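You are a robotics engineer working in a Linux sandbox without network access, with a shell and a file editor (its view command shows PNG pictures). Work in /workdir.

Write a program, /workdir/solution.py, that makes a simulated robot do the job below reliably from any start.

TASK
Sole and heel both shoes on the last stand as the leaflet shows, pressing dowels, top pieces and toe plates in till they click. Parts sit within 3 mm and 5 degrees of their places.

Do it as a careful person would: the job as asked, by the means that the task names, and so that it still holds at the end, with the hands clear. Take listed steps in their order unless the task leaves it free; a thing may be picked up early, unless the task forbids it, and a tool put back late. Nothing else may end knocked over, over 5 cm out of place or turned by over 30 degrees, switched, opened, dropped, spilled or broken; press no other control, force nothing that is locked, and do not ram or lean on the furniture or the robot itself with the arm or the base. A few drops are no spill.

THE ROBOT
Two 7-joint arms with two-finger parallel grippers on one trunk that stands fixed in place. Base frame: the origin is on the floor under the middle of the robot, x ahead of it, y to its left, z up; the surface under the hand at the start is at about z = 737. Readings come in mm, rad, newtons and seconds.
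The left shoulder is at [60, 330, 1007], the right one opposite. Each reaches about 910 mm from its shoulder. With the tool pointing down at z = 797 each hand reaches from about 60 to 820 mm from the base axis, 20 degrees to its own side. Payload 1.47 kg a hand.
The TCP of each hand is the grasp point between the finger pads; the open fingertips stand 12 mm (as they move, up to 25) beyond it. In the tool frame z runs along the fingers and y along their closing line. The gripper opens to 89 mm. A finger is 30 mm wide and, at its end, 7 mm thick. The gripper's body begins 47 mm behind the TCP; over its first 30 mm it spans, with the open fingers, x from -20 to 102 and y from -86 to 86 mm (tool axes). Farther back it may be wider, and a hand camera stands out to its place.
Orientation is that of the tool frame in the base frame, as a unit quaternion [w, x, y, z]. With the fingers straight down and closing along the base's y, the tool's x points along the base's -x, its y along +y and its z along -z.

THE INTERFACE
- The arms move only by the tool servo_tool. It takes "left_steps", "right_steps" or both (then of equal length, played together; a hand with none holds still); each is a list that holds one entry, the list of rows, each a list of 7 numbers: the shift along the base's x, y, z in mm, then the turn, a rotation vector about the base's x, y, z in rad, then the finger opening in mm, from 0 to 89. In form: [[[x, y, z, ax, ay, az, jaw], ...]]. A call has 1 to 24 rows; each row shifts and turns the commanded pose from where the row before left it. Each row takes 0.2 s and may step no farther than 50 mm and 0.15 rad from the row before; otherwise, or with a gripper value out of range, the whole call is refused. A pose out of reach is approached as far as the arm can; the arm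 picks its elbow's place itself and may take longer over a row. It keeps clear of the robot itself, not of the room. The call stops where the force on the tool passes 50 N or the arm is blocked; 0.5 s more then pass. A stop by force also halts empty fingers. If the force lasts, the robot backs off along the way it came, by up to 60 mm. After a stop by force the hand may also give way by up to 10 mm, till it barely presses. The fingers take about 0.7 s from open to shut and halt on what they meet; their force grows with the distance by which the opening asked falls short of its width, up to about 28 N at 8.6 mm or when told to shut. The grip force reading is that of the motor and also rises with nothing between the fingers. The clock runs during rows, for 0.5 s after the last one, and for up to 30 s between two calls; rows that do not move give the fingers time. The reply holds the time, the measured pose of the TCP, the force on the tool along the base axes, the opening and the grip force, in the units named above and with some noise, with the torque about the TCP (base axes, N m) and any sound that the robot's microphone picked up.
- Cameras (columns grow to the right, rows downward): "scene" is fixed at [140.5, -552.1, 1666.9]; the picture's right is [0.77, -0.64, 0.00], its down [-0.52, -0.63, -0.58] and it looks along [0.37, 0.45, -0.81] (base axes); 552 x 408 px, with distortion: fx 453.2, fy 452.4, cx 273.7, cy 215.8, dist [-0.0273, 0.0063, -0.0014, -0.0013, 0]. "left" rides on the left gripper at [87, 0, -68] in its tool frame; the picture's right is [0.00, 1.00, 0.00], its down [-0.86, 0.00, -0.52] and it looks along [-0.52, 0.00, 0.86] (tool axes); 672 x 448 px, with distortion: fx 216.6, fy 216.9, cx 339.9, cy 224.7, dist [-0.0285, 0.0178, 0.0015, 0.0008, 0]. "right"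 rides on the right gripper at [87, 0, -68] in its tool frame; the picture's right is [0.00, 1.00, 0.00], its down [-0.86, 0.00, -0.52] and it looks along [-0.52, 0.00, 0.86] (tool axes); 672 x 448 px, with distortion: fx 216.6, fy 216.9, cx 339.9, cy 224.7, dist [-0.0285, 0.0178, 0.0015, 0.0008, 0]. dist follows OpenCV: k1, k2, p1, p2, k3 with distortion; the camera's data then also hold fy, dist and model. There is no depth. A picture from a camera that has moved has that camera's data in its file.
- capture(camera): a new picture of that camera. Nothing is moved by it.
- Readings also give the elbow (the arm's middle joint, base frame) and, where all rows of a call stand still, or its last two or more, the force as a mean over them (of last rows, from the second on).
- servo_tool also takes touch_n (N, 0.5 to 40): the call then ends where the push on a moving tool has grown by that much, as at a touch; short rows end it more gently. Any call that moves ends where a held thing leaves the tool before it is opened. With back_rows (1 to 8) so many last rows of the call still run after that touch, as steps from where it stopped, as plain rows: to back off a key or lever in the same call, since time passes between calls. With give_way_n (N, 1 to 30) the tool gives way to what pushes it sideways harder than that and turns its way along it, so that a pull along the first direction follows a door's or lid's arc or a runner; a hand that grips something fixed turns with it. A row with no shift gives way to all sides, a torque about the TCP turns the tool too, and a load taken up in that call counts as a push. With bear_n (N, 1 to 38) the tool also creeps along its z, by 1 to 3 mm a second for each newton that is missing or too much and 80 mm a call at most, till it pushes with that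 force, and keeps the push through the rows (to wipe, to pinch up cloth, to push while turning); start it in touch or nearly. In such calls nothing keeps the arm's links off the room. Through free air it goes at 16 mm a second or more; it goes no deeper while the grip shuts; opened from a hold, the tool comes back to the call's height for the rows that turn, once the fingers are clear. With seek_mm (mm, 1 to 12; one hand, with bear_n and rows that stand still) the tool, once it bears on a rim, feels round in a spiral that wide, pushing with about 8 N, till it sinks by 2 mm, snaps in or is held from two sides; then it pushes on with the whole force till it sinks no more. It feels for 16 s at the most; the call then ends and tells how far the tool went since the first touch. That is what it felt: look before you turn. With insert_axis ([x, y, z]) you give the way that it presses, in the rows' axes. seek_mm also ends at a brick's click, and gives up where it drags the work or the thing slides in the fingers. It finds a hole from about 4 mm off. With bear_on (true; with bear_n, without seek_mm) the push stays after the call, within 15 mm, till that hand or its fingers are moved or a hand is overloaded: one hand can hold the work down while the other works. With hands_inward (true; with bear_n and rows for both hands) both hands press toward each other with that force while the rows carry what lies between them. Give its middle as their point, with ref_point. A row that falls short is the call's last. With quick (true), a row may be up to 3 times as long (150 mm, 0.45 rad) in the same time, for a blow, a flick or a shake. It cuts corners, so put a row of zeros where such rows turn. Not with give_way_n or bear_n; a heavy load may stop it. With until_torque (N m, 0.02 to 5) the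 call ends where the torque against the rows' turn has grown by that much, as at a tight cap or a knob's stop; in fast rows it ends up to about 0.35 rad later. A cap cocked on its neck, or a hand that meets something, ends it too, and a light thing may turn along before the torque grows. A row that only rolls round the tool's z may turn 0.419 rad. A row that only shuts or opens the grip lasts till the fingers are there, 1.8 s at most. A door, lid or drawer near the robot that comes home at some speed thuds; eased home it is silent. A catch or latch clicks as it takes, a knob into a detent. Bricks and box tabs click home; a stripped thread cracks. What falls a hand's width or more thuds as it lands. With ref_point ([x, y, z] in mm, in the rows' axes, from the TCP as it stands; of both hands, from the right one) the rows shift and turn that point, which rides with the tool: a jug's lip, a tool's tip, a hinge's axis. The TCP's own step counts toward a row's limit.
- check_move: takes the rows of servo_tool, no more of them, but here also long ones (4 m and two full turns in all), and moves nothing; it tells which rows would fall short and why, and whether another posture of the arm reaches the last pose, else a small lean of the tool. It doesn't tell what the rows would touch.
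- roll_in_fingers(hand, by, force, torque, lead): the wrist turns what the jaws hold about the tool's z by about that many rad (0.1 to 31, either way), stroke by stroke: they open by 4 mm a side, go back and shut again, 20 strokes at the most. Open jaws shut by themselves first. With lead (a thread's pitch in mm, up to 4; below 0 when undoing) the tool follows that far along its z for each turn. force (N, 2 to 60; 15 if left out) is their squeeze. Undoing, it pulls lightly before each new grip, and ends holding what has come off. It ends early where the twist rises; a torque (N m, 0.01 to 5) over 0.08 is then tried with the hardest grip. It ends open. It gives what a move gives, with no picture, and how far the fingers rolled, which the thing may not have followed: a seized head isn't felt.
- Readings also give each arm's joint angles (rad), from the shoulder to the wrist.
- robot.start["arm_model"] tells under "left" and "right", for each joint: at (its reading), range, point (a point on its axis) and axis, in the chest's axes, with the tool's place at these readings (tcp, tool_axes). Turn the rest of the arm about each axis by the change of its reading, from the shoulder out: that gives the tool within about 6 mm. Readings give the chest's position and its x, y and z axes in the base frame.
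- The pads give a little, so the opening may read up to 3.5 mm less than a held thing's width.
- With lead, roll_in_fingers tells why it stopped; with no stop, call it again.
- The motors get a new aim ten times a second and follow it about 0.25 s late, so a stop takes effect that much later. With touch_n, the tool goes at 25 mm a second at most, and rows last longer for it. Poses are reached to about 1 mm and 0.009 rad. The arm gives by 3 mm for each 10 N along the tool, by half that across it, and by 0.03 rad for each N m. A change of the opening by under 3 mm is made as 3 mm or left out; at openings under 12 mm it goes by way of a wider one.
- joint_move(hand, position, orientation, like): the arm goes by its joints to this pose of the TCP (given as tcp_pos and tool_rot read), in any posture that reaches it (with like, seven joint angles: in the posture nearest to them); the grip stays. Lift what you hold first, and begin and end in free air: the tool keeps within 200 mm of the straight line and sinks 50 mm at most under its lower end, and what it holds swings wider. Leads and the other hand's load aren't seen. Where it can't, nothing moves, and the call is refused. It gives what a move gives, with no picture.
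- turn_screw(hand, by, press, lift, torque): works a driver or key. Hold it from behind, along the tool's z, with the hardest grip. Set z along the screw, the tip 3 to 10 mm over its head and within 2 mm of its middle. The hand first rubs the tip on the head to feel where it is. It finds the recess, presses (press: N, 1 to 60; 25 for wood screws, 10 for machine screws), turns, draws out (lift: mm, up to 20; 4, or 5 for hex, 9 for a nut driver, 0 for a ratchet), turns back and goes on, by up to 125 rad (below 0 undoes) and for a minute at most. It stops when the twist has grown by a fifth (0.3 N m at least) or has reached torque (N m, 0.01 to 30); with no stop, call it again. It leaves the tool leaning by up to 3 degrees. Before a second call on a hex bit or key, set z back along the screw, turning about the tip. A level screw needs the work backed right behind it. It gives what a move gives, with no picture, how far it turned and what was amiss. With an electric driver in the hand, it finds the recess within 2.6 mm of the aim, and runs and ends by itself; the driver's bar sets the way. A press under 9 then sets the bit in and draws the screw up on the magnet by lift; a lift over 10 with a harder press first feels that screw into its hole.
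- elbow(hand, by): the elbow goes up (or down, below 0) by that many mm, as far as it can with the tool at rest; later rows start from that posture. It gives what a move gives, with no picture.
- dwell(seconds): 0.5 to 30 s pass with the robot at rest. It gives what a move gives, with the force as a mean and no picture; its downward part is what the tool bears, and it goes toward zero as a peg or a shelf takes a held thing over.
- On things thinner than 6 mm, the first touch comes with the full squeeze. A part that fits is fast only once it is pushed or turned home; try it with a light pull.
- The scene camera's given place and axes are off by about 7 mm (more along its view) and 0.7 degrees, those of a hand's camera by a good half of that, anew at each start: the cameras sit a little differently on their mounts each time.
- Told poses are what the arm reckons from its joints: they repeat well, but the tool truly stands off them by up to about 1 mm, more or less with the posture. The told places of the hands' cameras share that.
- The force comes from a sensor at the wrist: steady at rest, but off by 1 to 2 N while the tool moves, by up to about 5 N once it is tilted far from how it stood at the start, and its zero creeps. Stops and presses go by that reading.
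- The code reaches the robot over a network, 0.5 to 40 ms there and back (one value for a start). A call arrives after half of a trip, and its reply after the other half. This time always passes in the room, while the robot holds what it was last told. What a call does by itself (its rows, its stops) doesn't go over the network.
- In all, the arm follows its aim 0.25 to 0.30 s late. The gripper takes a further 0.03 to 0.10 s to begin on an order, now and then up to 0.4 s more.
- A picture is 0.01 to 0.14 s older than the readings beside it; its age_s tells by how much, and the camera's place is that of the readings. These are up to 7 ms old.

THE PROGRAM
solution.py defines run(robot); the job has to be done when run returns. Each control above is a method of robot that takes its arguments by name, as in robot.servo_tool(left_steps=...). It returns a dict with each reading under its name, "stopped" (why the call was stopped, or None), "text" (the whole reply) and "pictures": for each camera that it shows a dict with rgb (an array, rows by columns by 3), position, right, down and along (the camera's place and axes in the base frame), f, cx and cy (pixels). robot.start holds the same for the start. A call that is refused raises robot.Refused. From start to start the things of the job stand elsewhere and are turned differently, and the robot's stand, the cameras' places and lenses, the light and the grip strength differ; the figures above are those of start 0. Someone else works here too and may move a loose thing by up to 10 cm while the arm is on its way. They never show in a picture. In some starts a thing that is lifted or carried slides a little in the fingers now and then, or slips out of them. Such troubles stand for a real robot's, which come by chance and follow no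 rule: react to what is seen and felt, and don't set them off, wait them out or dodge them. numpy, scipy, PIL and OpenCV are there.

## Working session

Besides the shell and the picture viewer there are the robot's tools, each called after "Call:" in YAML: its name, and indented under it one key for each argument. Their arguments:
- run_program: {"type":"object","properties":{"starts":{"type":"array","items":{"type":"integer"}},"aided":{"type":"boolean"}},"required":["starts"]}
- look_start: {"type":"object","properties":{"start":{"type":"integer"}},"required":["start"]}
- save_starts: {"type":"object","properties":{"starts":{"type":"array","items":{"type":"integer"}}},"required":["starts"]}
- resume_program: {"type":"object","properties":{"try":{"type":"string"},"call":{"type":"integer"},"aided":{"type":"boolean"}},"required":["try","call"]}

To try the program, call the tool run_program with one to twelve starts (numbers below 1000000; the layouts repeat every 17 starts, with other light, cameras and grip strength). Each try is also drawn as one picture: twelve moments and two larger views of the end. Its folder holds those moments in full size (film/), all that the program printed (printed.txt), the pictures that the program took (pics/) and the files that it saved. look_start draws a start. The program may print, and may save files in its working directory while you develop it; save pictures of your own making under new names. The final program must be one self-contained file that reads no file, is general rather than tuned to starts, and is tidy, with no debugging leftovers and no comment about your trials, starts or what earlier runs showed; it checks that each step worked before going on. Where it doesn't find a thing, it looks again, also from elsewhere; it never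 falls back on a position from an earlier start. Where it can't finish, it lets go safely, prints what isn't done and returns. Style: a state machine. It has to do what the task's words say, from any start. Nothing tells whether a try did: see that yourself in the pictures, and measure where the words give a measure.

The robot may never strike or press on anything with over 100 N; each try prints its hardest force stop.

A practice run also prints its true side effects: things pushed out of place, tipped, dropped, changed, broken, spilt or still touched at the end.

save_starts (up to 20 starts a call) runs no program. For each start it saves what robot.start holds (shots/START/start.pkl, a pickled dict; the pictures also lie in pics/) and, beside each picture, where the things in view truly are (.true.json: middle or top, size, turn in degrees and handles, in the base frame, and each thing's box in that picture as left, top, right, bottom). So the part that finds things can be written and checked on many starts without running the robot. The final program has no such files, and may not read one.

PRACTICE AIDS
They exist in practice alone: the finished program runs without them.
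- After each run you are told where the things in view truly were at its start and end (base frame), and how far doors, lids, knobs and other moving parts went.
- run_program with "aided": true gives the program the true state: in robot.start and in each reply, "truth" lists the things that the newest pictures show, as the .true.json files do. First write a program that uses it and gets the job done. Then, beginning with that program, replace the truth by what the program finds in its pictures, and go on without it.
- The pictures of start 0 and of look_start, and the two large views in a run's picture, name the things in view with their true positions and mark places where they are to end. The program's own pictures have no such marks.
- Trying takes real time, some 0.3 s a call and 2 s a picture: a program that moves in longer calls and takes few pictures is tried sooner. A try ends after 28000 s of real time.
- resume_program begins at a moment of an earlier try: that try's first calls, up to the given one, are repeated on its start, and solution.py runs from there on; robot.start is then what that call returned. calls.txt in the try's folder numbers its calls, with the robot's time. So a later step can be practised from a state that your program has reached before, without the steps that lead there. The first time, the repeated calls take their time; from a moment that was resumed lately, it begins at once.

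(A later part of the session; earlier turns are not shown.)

```bash
cd /workdir && cat src/c_vision.py
```

```text
# ---------------------------------------------------------------- seeing

Sighting = namedtuple("Sighting", "pose quality seen")


def tone_of(rgb):
    log = np.log(np.maximum(rgb, 0) + 6.0)
    red, green, blue = log[..., 0], log[..., 1], log[..., 2]
    return np.stack([red - blue, 2 * green - red - blue, (red + green + blue) / 3], -1)


def bench_tone(rgb):
    """The tone of the grey-green bench and walls, which fill most of a wide view."""
    tone = tone_of(cv2.blur(rgb, (3, 3))[:380:3, ::3].astype(np.float32)).reshape(-1, 3)
    level = np.median(tone[:, 2])
    grey = (abs(tone[:, 0]) < 0.3) & (tone[:, 1] > 0) & (abs(tone[:, 2] - level) < 0.6)
    return np.median(tone[grey] if grey.any() else tone, 0)


def likeness(tone, colour):
    off = (tone - np.float32(colour.middle)) / np.float32(colour.spread)
    like = 1 / (1 + (off * off).sum(-1) ** 2)
    return np.max([like] + [likeness(tone, sheen) for sheen in colour.sheens], 0)


def sample(image, uv, method=cv2.INTER_LINEAR):
    uv = np.clip(uv, -50, 2000).astype(np.float32)
    if uv.ndim == 2:
        return cv2.remap(image, uv[None], None, method)[0]
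    return cv2.remap(image, uv, None, method)


def tip_reach(opening):
    """How far the fingertips stand beyond the TCP; the fingers swing on 55 mm links."""
    return np.sqrt(55.0 ** 2 - (opening / 2 - 8.94) ** 2) - 29.7


def finger_blocks(opening):
    """Point sets, in the tool's axes, whose hulls cover the gripper in its own camera."""
    half, tip = opening / 2, tip_reach(opening)
    blocks = [grid((-38, 38), (-55, 55), (-78, -90))]
    for side in (-1, 1):
        pad = np.r_[grid((-15, 15), (half, half + 7.5), (tip,)),
                    grid((-15, 15), (half, half + 11), (tip - 18, tip - 40))]
        links = np.r_[grid((-17, 17), (half + 2, half + 16), (tip - 39,)),
                      grid((-17, 17), (half + 40,), (tip - 58,)),
                      grid((-17, 17), (10, 60), (-80,))]
        blocks += [pad * [1, side, 1], links * [1, side, 1]]
    return blocks


class View:
    """A picture from a hand camera; fix is the camera's true pose in its told one."""

    def __init__(self, picture, fix, grey, tool, opening, obstacles=None):
        self.rgb = np.ascontiguousarray(picture["rgb"], np.float32)
        self.tone = tone_of(cv2.GaussianBlur(self.rgb, (0, 0), 0.7)) - grey
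        axes = np.column_stack([picture[k] for k in ("right", "down", "along")])
        self.told = pose_of(Rotation.from_matrix(axes).as_matrix(), picture["position"])
        self.pose = self.told @ fix
        self.focal = np.array([picture["f"], picture.get("fy", picture["f"])])
        self.middle = np.array([picture["cx"], picture["cy"]])
        self.lens = np.array(picture.get("dist", np.zeros(5)), float)
        self.tool, self.obstacles = tool, obstacles
        self.clear = np.ones(self.rgb.shape[:2], np.float32)
        self.hide([apply(tool, block) for block in finger_blocks(opening)])

    def project(self, points):
        local = (points - self.pose[:3, 3]) @ self.pose[:3, :3]
        depth = np.maximum(local[..., 2], 1.0)
        x, y = local[..., 0] / depth, local[..., 1] / depth
        r = np.minimum(x * x + y * y, 5.0)
        k1, k2, p1, p2, k3 = self.lens
        gain = 1 + r * (k1 + r * (k2 + r * k3)) + 2 * np.clip(p1 * y + p2 * x, -0.02, 0.02)
        return np.stack([x * gain + p2 * r, y * gain + p1 * r], -1) * self.focal + self.middle

    def ray(self, uv):
        plain = (np.array(uv, float) - self.middle) / self.focal
        plain = cv2.undistortPoints(plain.reshape(1, 1, 2), np.eye(3), self.lens).ravel()
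        return unit(self.pose[:3, :3] @ np.r_[plain, 1])

    def shows(self, points):
        """Which of the points are in the picture and hidden by nothing."""
        shown = sample(self.clear, self.project(points)) > 0.9
        return shown & (self.obstacles.free_share(self.pose[:3, 3], points) == 1) if self.obstacles else shown

    def scale(self, point):
        """Pixels to the mm at a point."""
        return self.focal[0] / max((point - self.pose[:3, 3]) @ self.pose[:3, 2], 40.0)

    def hide(self, blocks):
        """Mark as unseen whatever lies behind the hulls of these point sets."""
        for points in blocks:
            points = points[(points - self.pose[:3, 3]) @ self.pose[:3, 2] > 8]
            if len(points) > 2:
                hull = cv2.convexHull(self.project(points).round().astype(np.int32))
                cv2.fillConvexPoly(self.clear, hull, 0)
                cv2.polylines(self.clear, [hull], True, 0, 2)
        return self


def find_edges(view, shape, pose, reach):
    """Look along the contour's normals, reach pixels each way, for the edge of the shape.

    Gives the contour's points, where they were found, their normals, their weights (nought where
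    no edge shows) and which of them are in sight.  Where a wall shows, the edge may be its foot.
    """
    points, normal, wall = shape.contour(view, pose)
    at = view.project(apply(pose, points))
    steps = np.arange(-reach - 2, reach + wall.max() + 2.01, 0.5)
    lines = at[:, None] + steps[:, None] * normal[:, None]
    aside = normal[:, None, ::-1] * [0.8, -0.8]
    rgb = sum(sample(view.rgb, lines + k * aside, cv2.INTER_CUBIC) for k in (-1, 0, 1)) / 3
    inner = view.project(apply(pose, shape.inner))
    tones = sample(view.tone, inner)
    own = (likeness(tones, shape.colour) > 0.3) & (sample(view.clear, inner) > 0.9)
    colour = shape.colour
    if isinstance(shape, Sheet) and own.sum() > 8:
        colour = Colour(np.median(tones[own], 0), np.array(colour.spread) * [1, 1, 0.8])
    like = likeness(sample(view.tone, lines), colour)
    slope = norm(rgb[:, 4:] - rgb[:, :-4])
    before, peak, after = slope[:, 1:-3], slope[:, 2:-2], slope[:, 3:-1]
    score = like[:, :-8] * (1 - shape.colour.rarity * like[:, 8:]) * peak / (peak + 20)
    score *= (peak >= before) & (peak >= after) & (peak > 7)
    steps = steps[4:-4]
    off = np.minimum(abs(steps), abs(steps - wall[:, None])) / reach
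    score *= off <= 1
    best = np.arange(len(at)), np.argmax(score * np.exp(-0.7 * off ** 2), 1)
    bend = np.maximum(2 * peak[best] - before[best] - after[best], 1e-3)
    offset = steps[best[1]] + np.clip(0.25 * (after[best] - before[best]) / bend, -0.3, 0.3)
    found = at + offset[:, None] * normal
    in_sight = view.shows(apply(pose, points)) & (sample(view.clear, at + 2 * normal) > 0.9)
    weight = np.clip((score[best] - 0.04) / 0.12, 0, 1) * (sample(view.clear, found) > 0.9)
    weight *= in_sight * np.where(wall > 0.5, 0.4, 1.0)
    down_wall = np.where(wall < 2, 0.5 * (wall > 0), offset > wall / 2)
    return points - np.outer(down_wall * shape.thick, UP), found, normal, weight, in_sight


def edge_slopes(view, points, normal):
    """How fast points move along their normals in the picture as they move in space."""
    at = view.project(points)
    moved = view.project(points + 0.1 * np.eye(3)[:, None])
    return at, 10 * ((moved - at) * normal).sum(2).T


def fit(shape, views, guess, slack, reach=3.0, axes=np.eye(3)):
    """Fit a shape's pose to the edges in the views, starting up to reach mm off.

    slack tells how far the pose may be from the guess: three shifts and three turns, along the
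    columns of axes.  The last view is taken as exact; the others may each be a little off.
    """
    size = 7 + 3 * (len(views) - 1)
    stiffness = 1 / np.r_[slack, 0.25, [0.4] * (size - 7)] ** 2
    state, pose, start = np.zeros(size), guess, shape.centre(guess)
    for share in (1.0, 0.7, 0.45, 0.25, 0.0, 0.0):
        rows, misses, weights, widths, sights = [], [], [], [], []
        for i, view in enumerate(reversed(views)):
            own = slice(4 + 3 * i, 7 + 3 * i)
            placed = shifted(pose, state[own]) if i else pose
            pixels = np.clip(np.round(share * reach * view.scale(start)), 2, 24)
            points, found, normal, weight, in_sight = find_edges(view, shape, placed, pixels)
            points = apply(placed, points)
            at, slopes = edge_slopes(view, points, normal)
            row = np.zeros((len(points), size))
            row[:, :3] = slopes @ axes
            row[:, 3:6] = np.radians(np.cross(points - shape.centre(placed), slopes)) @ axes
            row[:, 6] = 1
            if i:
                row[:, own] = slopes
            rows.append(row)
            misses.append(((found - at) * normal).sum(1) - state[6])
            weights.append(weight)
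            widths.append(np.full(len(points), 0.3 * pixels))
            sights.append(in_sight)
        rows, misses, weights, widths, sights = map(
            np.concatenate, (rows, misses, weights, widths, sights))
        step = np.zeros(size)
        for _ in range(4):
            trust = weights / (1 + ((misses - rows @ step) / widths) ** 2) / np.maximum(widths, 0.8) ** 2
            step = np.linalg.solve(rows.T @ (rows * trust[:, None]) + np.diag(stiffness),
                                   rows.T @ (trust * misses) - stiffness * state)
        state += step
        pose = shifted(turned(pose, axes @ step[3:6], shape.centre(pose)), axes @ step[:3])
    hits = np.minimum(weights / 0.3, 1) / (1 + ((misses - rows @ step) / 0.9) ** 4)
    return Sighting(pose, hits.sum() / (sights.sum() + 3), sights.mean())


def way_up(views, pose):
    """A toe plate's pose, turned over if its grey pin is seen on the other face."""

    def warmth(view, points):
        return sample(view.tone, view.project(apply(upright, points)))[:, 0]

    upright = pose if tilt_of(pose) < 90 else pose @ TOE_PLATE.overturn
    pin, face = grid((-1.5, 0, 1.5), (-1.5, 0, 1.5), (2,)), grid((-4, 0, 4), (-10, 10), (0,))
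    faces = [(view, np.median(warmth(view, face))) for view in views
             if angle_between(apply(inverse(upright), view.pose[:3, 3]), UP) < 60]
    pin_shows = [warmth(view, pin).min() < 0.65 * brass for view, brass in faces if brass > 0.7]
    if not pin_shows:
        return pose
    return upright @ TOE_PLATE.overturn if all(pin_shows) else upright


def fit_resting(shape, views, guess, reach):
    """Fit a loose part; it is taken to rest on something level unless the views say otherwise."""
    seen = fit(shape, views, guess, [6, 6, 6, 6, 6, 8], reach)
    tilt, hinge = tilt_of(seen.pose), unit(np.cross(UP, seen.pose[:3, 2]))
    rest = abs(min(shape.rests, key=lambda pitch: tilt_of(seen.pose @ frame(pitch=-pitch))))
    if abs(rest - tilt) < 15:
        resting = fit(shape, views, turned(seen.pose, (rest - tilt) * hinge, shape.centre(seen.pose)),
                      [6, 6, 6, 0.15, 8 if rest % 180 else 0.15, 8], 2,
                      np.column_stack([hinge, np.cross(UP, hinge), UP]))
        if resting.quality > seen.quality - 0.02:
            seen = resting
    return seen._replace(pose=way_up(views, seen.pose)) if shape is TOE_PLATE else seen


def leaflet_guess(views, level):
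    """The pose in which the leaflet, leaning back on the bench, best covers what is white."""
    spots = grid(np.arange(300, 1200, 20), np.arange(-700, 701, 20), (level + 5,))
    rim, normal = along_loop(LEAFLET.loops[0], 45, 0)
    fields = [cv2.blur((likeness(view.tone, LEAFLET.colour) - 0.3) * view.clear, (7, 7)) for view in views]
    choices = []
    for yaw in range(-70, 71, 5):
        pose, score = frame(yaw=yaw, pitch=LEAFLET_LEAN), 0
        for (view, field), way in itertools.product(zip(views, fields), (-1, 1)):
            points = apply(pose, np.c_[rim + way * 18 * normal, np.zeros(len(rim))])
            score = score - way * sample(field, view.project(spots[:, None] + points)).sum(1)
        choices.append((score.max(), shifted(pose, spots[score.argmax()])))
    return max(choices, key=lambda choice: choice[0])[1]


def sheet_guesses(shape, view, plane, radius, yaws, count):
    """The best places for a sheet's upper face in a plane, within radius of its origin."""
    cell = max(1.0, shape.radius / 40, radius / 130)
    half = int(shape.radius / cell) + 5
    span = int(radius / cell) + half
    y, x = np.mgrid[-span:span + 1, -span:span + 1] * cell
    uv = view.project(apply(plane, np.dstack([x, y, 0 * x])))
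    field = sample((likeness(view.tone, shape.colour) - 0.5) * view.clear, uv)
    scores = []
    for yaw in yaws:
        spin = turn_matrix([0, 0, yaw])[:2, :2]
        mask = np.zeros((2 * half + 1,) * 2, np.uint8)
        for loops, value in ((shape.loops, 1), (shape.holes, 0)):
            for loop in loops:
                corners = ((loop - shape.middle[:2]) @ spin.T / cell + half) * 16
                cv2.fillPoly(mask, [corners.round().astype(np.int32)], value, shift=4)
        ring = cv2.dilate(mask, np.ones((7, 7), np.uint8)) - mask
        band = mask - cv2.erode(mask, None, iterations=int(20 / cell))
        template = np.float32(band / band.sum() - ring / ring.sum())
        scores.append(cv2.matchTemplate(field, template, cv2.TM_CCORR))
    which, score = np.argmax(scores, 0), np.max(scores, 0)
    guesses = []
    while len(guesses) < count and score.max() > 0.12:
        row, column = np.unravel_index(np.argmax(score), score.shape)
        x, y = (np.array([column, row]) - span + half) * cell
        middle = frame(*-shape.middle - shape.thick / 2 * UP)
        guesses.append(plane @ frame(x, y, 0, yaws[which[row, column]]) @ middle)
        cv2.circle(score, (int(column), int(row)), int((10 + shape.radius / 8) / cell), 0, -1)
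    return guesses


def patches(shape, view):
    """Where the lines of sight through the patches of the shape's colour and size meet the bench."""
    mask = np.uint8((likeness(view.tone, shape.colour._replace(sheens=())) > 0.4) & (view.clear > 0))
    _, _, stats, middles = cv2.connectedComponentsWithStats(mask)
    eye, points = view.pose[:3, 3], []
    for area, middle in zip(stats[1:, cv2.CC_STAT_AREA], middles[1:]):
        if area >= 10:
            way = 800 * view.ray(middle)
            share = view.obstacles.free_share(eye, (eye + way)[None])[0]
            if 0.05 < share < 1 and 35 < area / view.scale(eye + share * way) ** 2 < 1500:
                points.append(eye + share * way)
    return points


def solid_spots(shape, views):
    """Where a solid may be: where its patches meet in the two views, or just over the bench."""
    eyes = np.array([view.pose[:3, 3] for view in views])
    points = [patches(shape, view) for view in views]
    spots = []
    for pair in itertools.product(*points):
        rays = unit(np.array(pair) - eyes)
        lengths = np.linalg.lstsq(rays.T * [1, -1], eyes[1] - eyes[0], rcond=None)[0]
        ends = eyes + lengths[:, None] * rays
        if norm(ends[0] - ends[1]) < 6 and 0 < (ends - pair)[:, 2].max() < 50:
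            spots.append(ends.mean(0))
    for eye, hits in zip(eyes, points):
        for point, height in itertools.product(hits, (6, 14)):
            spot = point + (eye - point) * height / max(eye[2] - point[2], 50)
            if all(norm(spot - other) > 4 for other in spots):
                spots.append(spot)
    return spots


def cover(shape, views, pose):
    """How well a solid at this pose covers a patch of its colour, and no more."""
    score = 0.0
    for view in views:
        points, normal, _ = shape.contour(view, pose)
        at = view.project(apply(pose, points))
        inside, outside = likeness(sample(view.tone, np.stack([at - 1.5 * normal, at + 2 * normal])),
                                   shape.colour)
        shown = view.shows(apply(pose, points))
        score += ((inside - outside) * shown).sum() / (shown.sum() + 3)
    return score / len(views)


def solid_guesses(shape, views, spot):
    """The likeliest poses of a solid round a spot, one for each way in which it can rest."""
    choices = [[frame(*spot - sunk * UP) for sunk in (0, 5, 10)] if shape is DOWEL and not pitch else
               [frame(*spot, yaw, pitch) @ frame(*-shape.middle) for yaw in range(0, 360, 15)]
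               for pitch in shape.rests if pitch < 180]
    best = [max(poses, key=lambda pose: cover(shape, views, pose)) for poses in choices]
    return [pose for pose in best if cover(shape, views, pose) > 0.15]


def calibrate(edges, fix, stand, touch):
    """The camera's fix and the stand's pose that agree best with all the views of the stand.

    edges are the views, each with the stand's edges as found in it; touch is the heel seat's
    height as felt, or None.
    """

    def unpack(x):
        return fix @ pose_of(turn_matrix(x[3:6]), x[:3]), stand @ frame(*x[6:10])

    def misses(x):
        new_fix, new_stand = unpack(x)
        parts = []
        for (view, (points, found, normal, weight, _)), error in zip(edges, x[10:].reshape(-1, 6)):
            view.pose = view.told @ new_fix @ pose_of(turn_matrix(error[3:]), error[:3])
            parts.append(((view.project(apply(new_stand, points)) - found) * normal).sum(1) * weight)
        beliefs = np.r_[new_fix[:3, 3] / 7, turn_vector(new_fix) / 0.5,
                        (x[10:].reshape(-1, 6) / [0.3, 0.3, 0.3, 0.1, 0.1, 0.1]).ravel(),
                        0.0 if touch is None else (new_stand[2, 3] - touch) / 0.15]
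        return np.concatenate(parts), beliefs

    x = np.zeros(10 + 6 * len(edges))
    for _ in range(5):
        seen, beliefs = misses(x)
        now = np.r_[seen, beliefs]
        slopes = np.stack([np.concatenate(misses(x + 0.01 * e)) - now for e in np.eye(len(x))], 1) * 100
        width = max(0.5, 2 * np.median(abs(seen[seen != 0])))
        trust = np.r_[2 / (1 + (seen / width) ** 2), np.ones(len(beliefs))]
        x -= np.linalg.solve(slopes.T @ (slopes * trust[:, None]), slopes.T @ (trust * now))
    return unpack(x)
```

```bash
cd /workdir && cat src/d_arm.py src/e_bench.py
```

```text
# ---------------------------------------------------------------- the arms

DOWN = frame(roll=180)                    # the fingers point down and the camera is ahead of them
CAMERA = np.array([87.0, 0.0, -68.0])     # in the tool's axes
UPPER_ARM, FOREARM, WRIST_OFFSET, HAND_LENGTH = 297.7, 351.2, 76.0, 247.0
FOREARM_KINK = np.radians(12.75)
FULL_STRETCH = 641.0
WIDE_OPEN = 89.0
GIVE = 0.6                                # how far the tool lags behind its aim for each newton

Posture = namedtuple("Posture", "elbow wrist ahead stretch bend")


class Setback(Exception):
    """A step did not work out and has to be taken up afresh."""


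@functools.lru_cache(maxsize=None)
def hand_balls(opening):
    """Balls (x, y, z, radius) in the tool's axes that cover the fingers, gripper and camera."""
    half, tip = opening / 2, tip_reach(opening)
    side = np.r_[grid((-13, -6, 0, 6, 13), (half + 2, half + 5.5), (tip - 2, tip - 9), (2,)),
                 grid((-10, 0, 10), (half + 5.5,), (tip - 20, tip - 32), (6,)),
                 grid((-8, 8), (half + 10,), (tip - 49,), (12,)),
                 grid((-6, 6), (half + 31,), (tip - 68,), (16,)),
                 [(0, 42, -68, 24), (86, 12, -84, 22)]]
    rim = [(x, y, -94, 15) for x, y in circle(0, 0, 46, 16)]
    return np.r_[side, side * [1, -1, 1, 1], rim, [(55, 0, -110, 34)], grid((0,), (0,), (-125, -180, -240), (58,))]


class Link:
    """The robot, with its latest readings and the clicks heard so far."""

    def __init__(self, robot):
        self.robot, self.readings, self.clicks = robot, robot.start, 0

    def call(self, control, **arguments):
        try:
            reply = getattr(self.robot, control)(**arguments)
        except self.robot.Refused as refusal:
            raise Setback(refusal) from refusal
        self.clicks += any(sound in str(reply.get("heard")) for sound in ("snap", "click"))
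        self.readings = {**self.readings, **reply}
        return reply


class Arm:
    """One arm with its gripper and camera."""

    def __init__(self, link, side):
        self.link, self.side = link, side
        start = link.robot.start
        self.shoulder = np.add(start["chest position"], start["arm_model"][side]["point"][0])
        self.grey = bench_tone(start["pictures"][side]["rgb"])
        self.jaw = WIDE_OPEN
        self.aim = self.tool              # where the rows sent so far have led the tool
        self.load = 0                     # how hard the tool was last told to push
        self.fix = np.eye(4)
        self.stand = None                 # the stand's pose as this arm reckons it

    def reading(self, name):
        return np.array(self.link.readings[f"{self.side}_{name}"], float)

    @property
    def tool(self):
        rotation = Rotation.from_quat(np.roll(self.reading("tool_rot"), -1)).as_matrix()
        return pose_of(rotation, self.reading("tcp_pos"))

    @property
    def opening(self):
        return float(self.reading("opening"))

    def posture(self, tool):
        """How the arm stands, with its elbow up, to bring the tool to this pose."""
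        axis = tool[:3, 2]
        wrist = flange = tool[:3, 3] - HAND_LENGTH * axis
        ahead = unit((flange - self.shoulder) * [1, 1, 0])
        for _ in range(3):
            wrist = flange - WRIST_OFFSET * ahead
            stretch, along = norm(wrist - self.shoulder), unit(wrist - self.shoulder)
            cosine = np.clip((UPPER_ARM ** 2 - FOREARM ** 2 + stretch ** 2) / (2 * stretch * UPPER_ARM), -1, 1)
            over = unit(UP - along[2] * along)
            elbow = self.shoulder + UPPER_ARM * (cosine * along + np.sqrt(1 - cosine ** 2) * over)
            fall = np.arctan2((elbow - wrist) @ over, (wrist - elbow) @ along) + FOREARM_KINK
            forearm = np.cos(fall) * along - np.sin(fall) * over
            ahead = unit(forearm - (forearm @ axis) * axis)
        under = -np.sin(fall) * along - np.cos(fall) * over
        bent_down = unit(axis - (axis @ forearm) * forearm) @ under > 0.15
        bend = angle_between(forearm, axis) if bent_down else 0.0
        return Posture(elbow, wrist, ahead, stretch, bend)

    def twist(self, tool):
        """The angle of the last joint at this pose."""
        ahead = self.posture(tool).ahead
        return np.degrees(np.arctan2(-ahead @ tool[:3, 1], ahead @ tool[:3, 0]))

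    def strain(self, tool):
        """How awkward a pose is for the arm; infinite where it is out of reach."""
        posture, twist = self.posture(tool), abs(self.twist(tool))
        if not 205 < posture.stretch < FULL_STRETCH or twist > 160 or posture.bend < 18:
            return np.inf
        return (max(0, posture.stretch - 625, 0.2 * (260 - posture.stretch))
                + max(0.03 * twist, 0.4 * (twist - 105)) + max(0, 30 - posture.bend))

    def within_reach(self, tool):
        """The pose, drawn toward the shoulder as far as it must be."""
        inward = unit((self.shoulder - tool[:3, 3]) * [1, 1, 0])
        return shifted(tool, 1.1 * max(0, self.posture(tool).stretch - FULL_STRETCH + 2) * inward)

    def balls(self, tool, opening):
        """The middles and radii of balls that cover the hand and the forearm."""
        hand, posture = hand_balls(round(opening)), self.posture(tool)
        forearm = np.linspace(posture.wrist, posture.elbow, 5)
        return np.r_[apply(tool, hand[:, :3]), forearm], np.r_[hand[:, 3], [60] * 5]

    def sweep(self, start, goal):
        """Poses from start to goal along which the last joint stays within its range."""
        twists = self.twist(start), self.twist(goal)
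        count = int(max(norm(goal[:3, 3] - start[:3, 3]) / 40, abs(twists[1] - twists[0]) / 15)) + 1
        poses = []
        for share in np.arange(1, count) / count:
            pose = turned(start, share * swing(start[:3, 2], goal[:3, 2]), start[:3, 3])
            pose = shifted(pose, share * (goal[:3, 3] - start[:3, 3]))
            poses.append(pose @ frame(yaw=np.interp(share, (0, 1), twists) - self.twist(pose)))
        return poses + [goal]

    def move(self, poses, step=32.0, rest=0, **options):
        """Take the tool through the poses and let it rest; gives the reason if it was stopped."""
        path = [self.aim]
        for a, b in zip(path + poses, poses):
            count = int(max(norm(b[:3, 3] - a[:3, 3]) / step, norm(turn_vector(b @ inverse(a))) / 7.5)) + 1
            path += [blend(a, b, (i + 1) / count) for i in range(count)]
        path = path[1:] + path[-1:] * rest
        while path:
            leg, path = path[:24], path[24:]
            rows = [np.r_[b[:3, 3] - a[:3, 3], np.radians(turn_vector(b @ inverse(a))), self.jaw].tolist()
                    for a, b in zip([self.aim] + leg, leg)]
            reply = self.link.call("servo_tool", **{self.side + "_steps": [rows]}, **options)
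            self.aim = leg[-1]
            if reply["stopped"] or "bear_n" in options or "out of reach" in reply["text"]:
                self.aim = self.tool
                return reply["stopped"] or ("the arm fell short" if path else None)
        return None

    def miss(self, goal):
        """How far the fingertips are from where they would be at the goal."""
        tips = grid((-15, 15), (-15, 15), (20,))
        return norm(apply(self.tool, tips) - apply(goal, tips)).mean()

    def settle(self, goal, **options):
        """Lower the tool to a pose close by, again and again till it stands there exactly."""
        for _ in range(5):
            self.aim = blend(self.aim, self.tool, 0.6)
            stopped = self.move([shifted(goal, 2.5 * UP), goal], step=5, rest=1, **options)
            if stopped or self.miss(goal) < 0.5:
                return stopped
        return None

    def bear(self, force):
        """Push straight down on what the tool touches, giving way to all sides."""
        self.load = force
        if force <= 38:
            return self.move([], rest=10, bear_n=force, give_way_n=1, insert_axis=[0, 0, -1])
        excess = self.reading("contact_force") - force * UP
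        return self.move([shifted(self.aim, 0.5 * excess)], step=1.0, rest=2)

    def push_till_click(self, forces):
        for force in forces:
            if self.link.clicks or self.bear(force):
                return

    def draw_back(self, height):
        """Raise the tool, and take back in the same row what the arm has given under a push."""
        self.aim = shifted(self.tool, -GIVE * self.load * UP)
        self.move([self.within_reach(shifted(self.tool, height * UP))], step=49 if self.load > 3 else 10, rest=1)
        self.aim, self.load = self.tool, 0

    def grip(self, width):
        self.jaw = max(width - 12, 0.0)
        self.move([], rest=5)

    def let_go(self, opening):
        """Ease the grip off before the fingers move, so that the part doesn't spring."""
        openings = [*np.arange(max(self.jaw + 4, 12), opening - 3, 4.0), opening, opening]
        self.link.call("servo_tool", **{self.side + "_steps": [[[0.0] * 6 + [float(o)] for o in openings]]})
        self.jaw = opening

    def raise_elbow(self):
        sag = self.posture(self.tool).elbow[2] - self.reading("elbow")[2]
        if sag > 12:
            self.link.call("elbow", hand=self.side, by=float(sag))

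    def view(self, picture, obstacles=None):
        return View(picture, self.fix, self.grey, self.tool, self.opening, obstacles)

    def look(self, obstacles=None):
        return self.view(self.link.call("capture", camera=self.side)["pictures"][self.side], obstacles)


# ---------------------------------------------------------------- the bench, and planning on it

LEANS = (0, 8, -8, 16, -16, 24, -24, 32, -32, 40, -40, 48, -48, 56, -56)

# How the tool sits on a grip: at the part's underside or not, turned about its z, and leaning.
Manner = namedtuple("Manner", "under turn lean")
# A way to hold a part: the arm, the grip, the tool's pose in the part's axes, the opening with
# which to come and go, and the part's pose where it is picked and where it is put.
Hold = namedtuple("Hold", "cost part arm grip manner tool opening pick put")
# Where a part of some shape may lie, and from how far to look there.
Lead = namedtuple("Lead", "shape point distance")


class Part:
    def __init__(self, shape, pose):
        self.shape, self.pose = shape, pose

    @property
    def centre(self):
        return self.shape.centre(self.pose)


def shoe_on(stand, side):
    return stand @ frame(y=-MIRROR[side] * SHOE_SPACING / 2)


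class Bench:
    """Where things are, as far as they have been seen."""

    def __init__(self, stand):
        self.stand, self.leaflet, self.mats = stand, None, {}
        self.loose, self.fitted, self.leads = [], [], []

    @property
    def level(self):
        return self.stand[2, 3] - SHOE_HEIGHT

    def boxes(self):
        foot = self.stand @ frame(z=-SHOE_HEIGHT)
        boxes = [box(foot, (-200, -1000, 0), (800, 1000, -200)), box(foot, (-28, -107, 0), (118, 107, 10))]
        for side in MIRROR:
            shoe = shoe_on(self.stand, side)
            boxes += sole_boxes(shoe, (80, 84, 72, 50))
            boxes += [box(shoe, (-24, -37, -10), (125, 37, -72)), box(shoe, (15, -26, -70), (70, 26, -120))]
        for side, mat in self.mats.items():
            boxes += [box(mat, (x0, MIRROR[side] * y0, -20), (x1, MIRROR[side] * y1, z))
                      for x0, x1, y0, y1, z in MAT_BLOCKS]
        if self.leaflet is not None:
            boxes.append(box(self.leaflet, LEAFLET.low - 12 * UP, LEAFLET.high))
        return boxes + [b for part in self.fitted for b in part.shape.boxes(part.pose)]

    def fixtures(self):
        return Obstacles(self.boxes())

    def obstacles(self, but=None):
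        return Obstacles(self.boxes() + [b for part in self.loose if part is not but
                                         for b in part.shape.boxes(part.pose)])

    def locate(self, shape, views, near, radius):
        """The things of a shape that a pair of views shows round a point, the surest first."""
        sightings = []
        if isinstance(shape, Solid):
            fixtures = self.fixtures()
            for spot in solid_spots(shape, views):
                for guess in solid_guesses(shape, views, spot) if norm((spot - near)[:2]) < radius else []:
                    seen = fit_resting(shape, views, guess, 3)
                    if fixtures.distance(apply(seen.pose, shape.core)).min() > -3:
                        sightings.append(seen._replace(
                            quality=seen.quality + 0.4 * (cover(shape, views, seen.pose) - 0.5)))
        else:
            plane = frame(*near[:2], near[2] + shape.thick / 2)
            for view in views:
                for guess in sheet_guesses(shape, view, plane, radius, np.arange(0, 360, 10), 3):
                    guess = fit(shape, [view], guess, [15, 15, 12, 4, 4, 15], shape.radius / 8 + 2)
                    if guess.quality > 0.35:
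                        guess = fit(shape, views, guess.pose, [15] * 6, 5)
                        sightings.append(fit_resting(shape, views, guess.pose, 3))
        found = []
        for sighting in sorted(sightings, key=lambda s: -s.quality):
            part = Part(shape, sighting.pose)
            part.q = sighting.quality, sighting.seen  # DEBUG
            if sighting.quality > CONFIG.get('thr', 0.78) and sighting.seen > 0.4 and all(
                    norm(part.centre - other.centre) > 20 for other in found):
                found.append(part)
        return found

    def note_parts(self, shapes, views, near, radius):
        """Add the parts that the views show, and leads to small ones that they only hint at."""
        for shape in sorted(shapes, key=lambda s: -s.radius):
            for view in views:
                view.obstacles = self.obstacles() if isinstance(shape, Solid) else self.fixtures()
            for part in self.locate(shape, views, near, radius):
                if all(norm(part.centre - other.centre) > (5 if other in self.fitted else 14)
                       for other in self.loose + self.fitted):
                    self.loose.append(part)
            if shape is TOE_PLATE:
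                self.leads += [Lead(shape, point, 180) for view in views
                               for point in patches(shape, view) if norm(point - near) < radius]

    def note_mat(self, side):
        """Find a mat from the parts on their rests; its empty rests are leads."""

        def empty(mat):
            places = [(shape, shape.centre(mat @ pose)) for shape, pose in mat_places(side)]
            return [Lead(shape, point, 200) for shape, point in places
                    if not any(part.shape is shape and norm(part.centre - point) < 9 for part in self.loose)]

        mats = [part.pose @ inverse(pose) for part in self.loose
                for shape, pose in mat_places(side) if shape is part.shape]
        mats = [frame(*mat[:2, 3], self.level, yaw_of(mat)) for mat in mats]
        mat = min(mats, key=lambda m: len(empty(m)), default=None)
        if mat is not None and len(empty(mat)) < 6:
            self.mats[side] = mat
            self.leads += empty(mat)

    def note_leaflet(self, views):
        seen = fit(LEAFLET, views, leaflet_guess(views, self.level), [20, 20, 2, 2, 2, 6], 20)
        if seen.quality > 0.7 and seen.seen > 0.25:
            self.leaflet = seen.pose


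def clearance(arm, tool, opening, obstacles, load=None):
    """The least gap between the obstacles and the hand with its load (points in the tool's axes)."""
    middles, radii = arm.balls(tool, opening)
    gap = (obstacles.distance(middles) - radii).min()
    return gap if load is None else min(gap, obstacles.distance(apply(tool, load)).min())


def route(arm, goal, obstacles, load):
    """Poses that take the tool to the goal, by the lowest way that clears the obstacles."""

    def gap(pose):
        return clearance(arm, pose, arm.jaw, obstacles, load)

    def margin(poses):
        """How much room is to spare along a path; less is asked for near its ends."""
        spare = np.inf
        for a, b in zip(poses, poses[1:]):
            for share in np.linspace(0, 1, int(norm(b[:3, 3] - a[:3, 3]) / 15) + 2)[1:]:
                pose = blend(a, b, share)
                asked = min(room + 0.08 * norm(pose[:3, 3] - end[:3, 3]) for end, room in ends)
                spare = min(spare, gap(pose) - min(asked, 14))
        return spare

    def way_out(pose):
        """The pose, or the nearest one beside it, from which the hand can rise."""
        shifts = [np.zeros(3)] + [apply(frame(yaw=yaw), (far, 0, 5)) for far in (25, 55, 90, 140)
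                                  for yaw in range(0, 360, 45)]
        for shift in shifts:
            beside = shifted(pose, shift)
            if margin([pose, beside, raised(beside, pose[2, 3] + 200)]) > -14:
                return beside
        return pose

    def raised(pose, z):
        return arm.within_reach(shifted(pose, (z - pose[2, 3]) * UP))

    start = arm.tool
    ends = [(end, min(gap(end), 6) - 2) for end in (start, goal)]
    best = arm.sweep(start, goal)
    spare = margin([start] + best)
    if spare < 0:
        first, last = way_out(start), way_out(goal)
        for z in max(start[2, 3], goal[2, 3]) + np.arange(0, 230, 25):
            over = raised(first, z)
            path = [first, over] + arm.sweep(over, raised(last, z)) + [last, goal]
            room = margin([start] + path)
            if room > min(spare + 1.5, 0):
                best, spare = path, room
            if spare >= 0 or z > arm.shoulder[2] + 60:
                break
    return best


def open_side(point, obstacles):
    """The direction, as near the vertical as may be, from which what is round a point is in sight."""
    points = point + grid((-25, 0, 25), (-25, 0, 25), (14,))
    directions = [apply(frame(yaw=yaw, pitch=lean), UP) for lean in (0, 20, 35, 50) for yaw in range(0, 360, 45)]
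    return min(directions, key=lambda direction: np.sum(obstacles.free_share(point + 180 * direction, points) < 1))


def viewpoint(arm, point, eye, obstacles):
    """The easiest pose of the tool in which its camera looks at a point from about eye."""
    choices = []
    for yaw, off, lift in itertools.product(range(0, 360, 30), (10, 25, 40), (0, 50, 100)):
        tool = frame(yaw=yaw) @ DOWN
        sight = apply(tool @ frame(pitch=-off), UP)
        tool = turned(tool, swing(sight, point - eye - lift * UP), np.zeros(3))
        wanted = shifted(tool, eye + lift * UP - apply(tool, CAMERA))
        tool = arm.within_reach(wanted)
        cost = (arm.strain(tool) + 0.5 * (2 * abs(off - 25) + lift + norm(tool[:3, 3] - wanted[:3, 3]))
                + 0.3 * (180 - tilt_of(tool)) + 0.05 * abs(arm.twist(tool) - arm.twist(arm.tool)))
        choices.append((cost, tool))
    for cost, tool in sorted(choices, key=lambda c: c[0]):
        if cost < np.inf and clearance(arm, tool, WIDE_OPEN, obstacles) > 20:
            return tool
    return None


@functools.lru_cache(maxsize=None)
def tool_on(shape, grip, manner):
    """The tool's pose in a part's axes for a grip."""
    rotation = frame(pitch=manner.lean) @ DOWN
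    pad = apply(rotation, grid(np.arange(-15, 15.1), (0,), tip_reach(grip.width) - np.arange(0, 38, 0.5)))
    depth = pad[:, 2].min() + grip.bite - pad[:, 2]
    middle = pad[(depth > 0) & (depth < shape.thick), 0].mean()
    face = frame(*grip.at, pitch=grip.pitch) @ (shape.overturn if manner.under else frame())
    return (face @ frame(yaw=grip.yaw - 90 + manner.turn)
            @ shifted(rotation, [-middle, 0, -grip.bite - pad[:, 2].min()]))


def ways_to_hold(arms, part, puts, obstacles):
    """The ways to pick a part up and bring it to one of the poses puts."""

    def easiest(arm, poses, tool, openings):
        choices = [(np.inf, None)]
        for pose in poses:
            tilt = 180 - tilt_of(pose @ tool)
            strain = arm.strain(pose @ tool) if tilt < 66 else np.inf
            if strain < np.inf and all(clearance(arm, shifted(pose @ tool, 2.5 * UP), opening, obstacles) > -1.5
                                       for opening in openings):
                room = clearance(arm, pose @ tool @ frame(z=-14), openings[0], obstacles)
                slant = angle_between(apply(pose @ tool, CAMERA) - shape.centre(pose), UP)
                choices.append((strain + 0.3 * tilt + 4 * max(0, 8 - room) + 0.6 * max(0, slant - 55), pose))
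        return min(choices, key=lambda choice: choice[0])

    shape, holds = part.shape, []
    picks, puts = ([pose @ twin for pose in poses for twin in shape.twins] for poses in ([part.pose], puts))
    under = all(tilt_of(pick) > 110 for pick in picks)
    for arm, grip, turn, lean in itertools.product(arms, shape.grips, (0, 180), LEANS):
        manner = Manner(under, turn, lean)
        tool = tool_on(shape, grip, manner)
        openings = min(grip.width + 13, WIDE_OPEN), grip.width
        pick_cost, pick = easiest(arm, picks, tool, openings)
        put_cost, put = easiest(arm, [] if pick is None else puts, tool, openings)
        if put is not None:
            cost = (grip.cost + 0.6 * abs(lean) + pick_cost + put_cost + 0.1 * abs(part.centre[1] - put[1, 3])
                    + 0.08 * (abs(part.centre[1] - arm.shoulder[1]) + abs(put[1, 3] - arm.shoulder[1])))
            holds.append(Hold(cost, part, arm, grip, manner, tool, openings[0], pick, put))
    return holds


def stopovers(shape, spot, attitudes):
    """The poses in which a part, in one of these attitudes, may be set down on a level spot."""
    poses = []
    for yaw, attitude in itertools.product(range(-90, 91, 45), attitudes):
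        heights = apply(attitude, shape.cloud)[:, 2]
        foot = shape.cloud[heights < heights.min() + 0.1].mean(0)
        poses.append(spot @ frame(yaw=yaw) @ frame(*(foot - shape.middle)[:2]) @ attitude @ frame(*-foot))
    return poses
```

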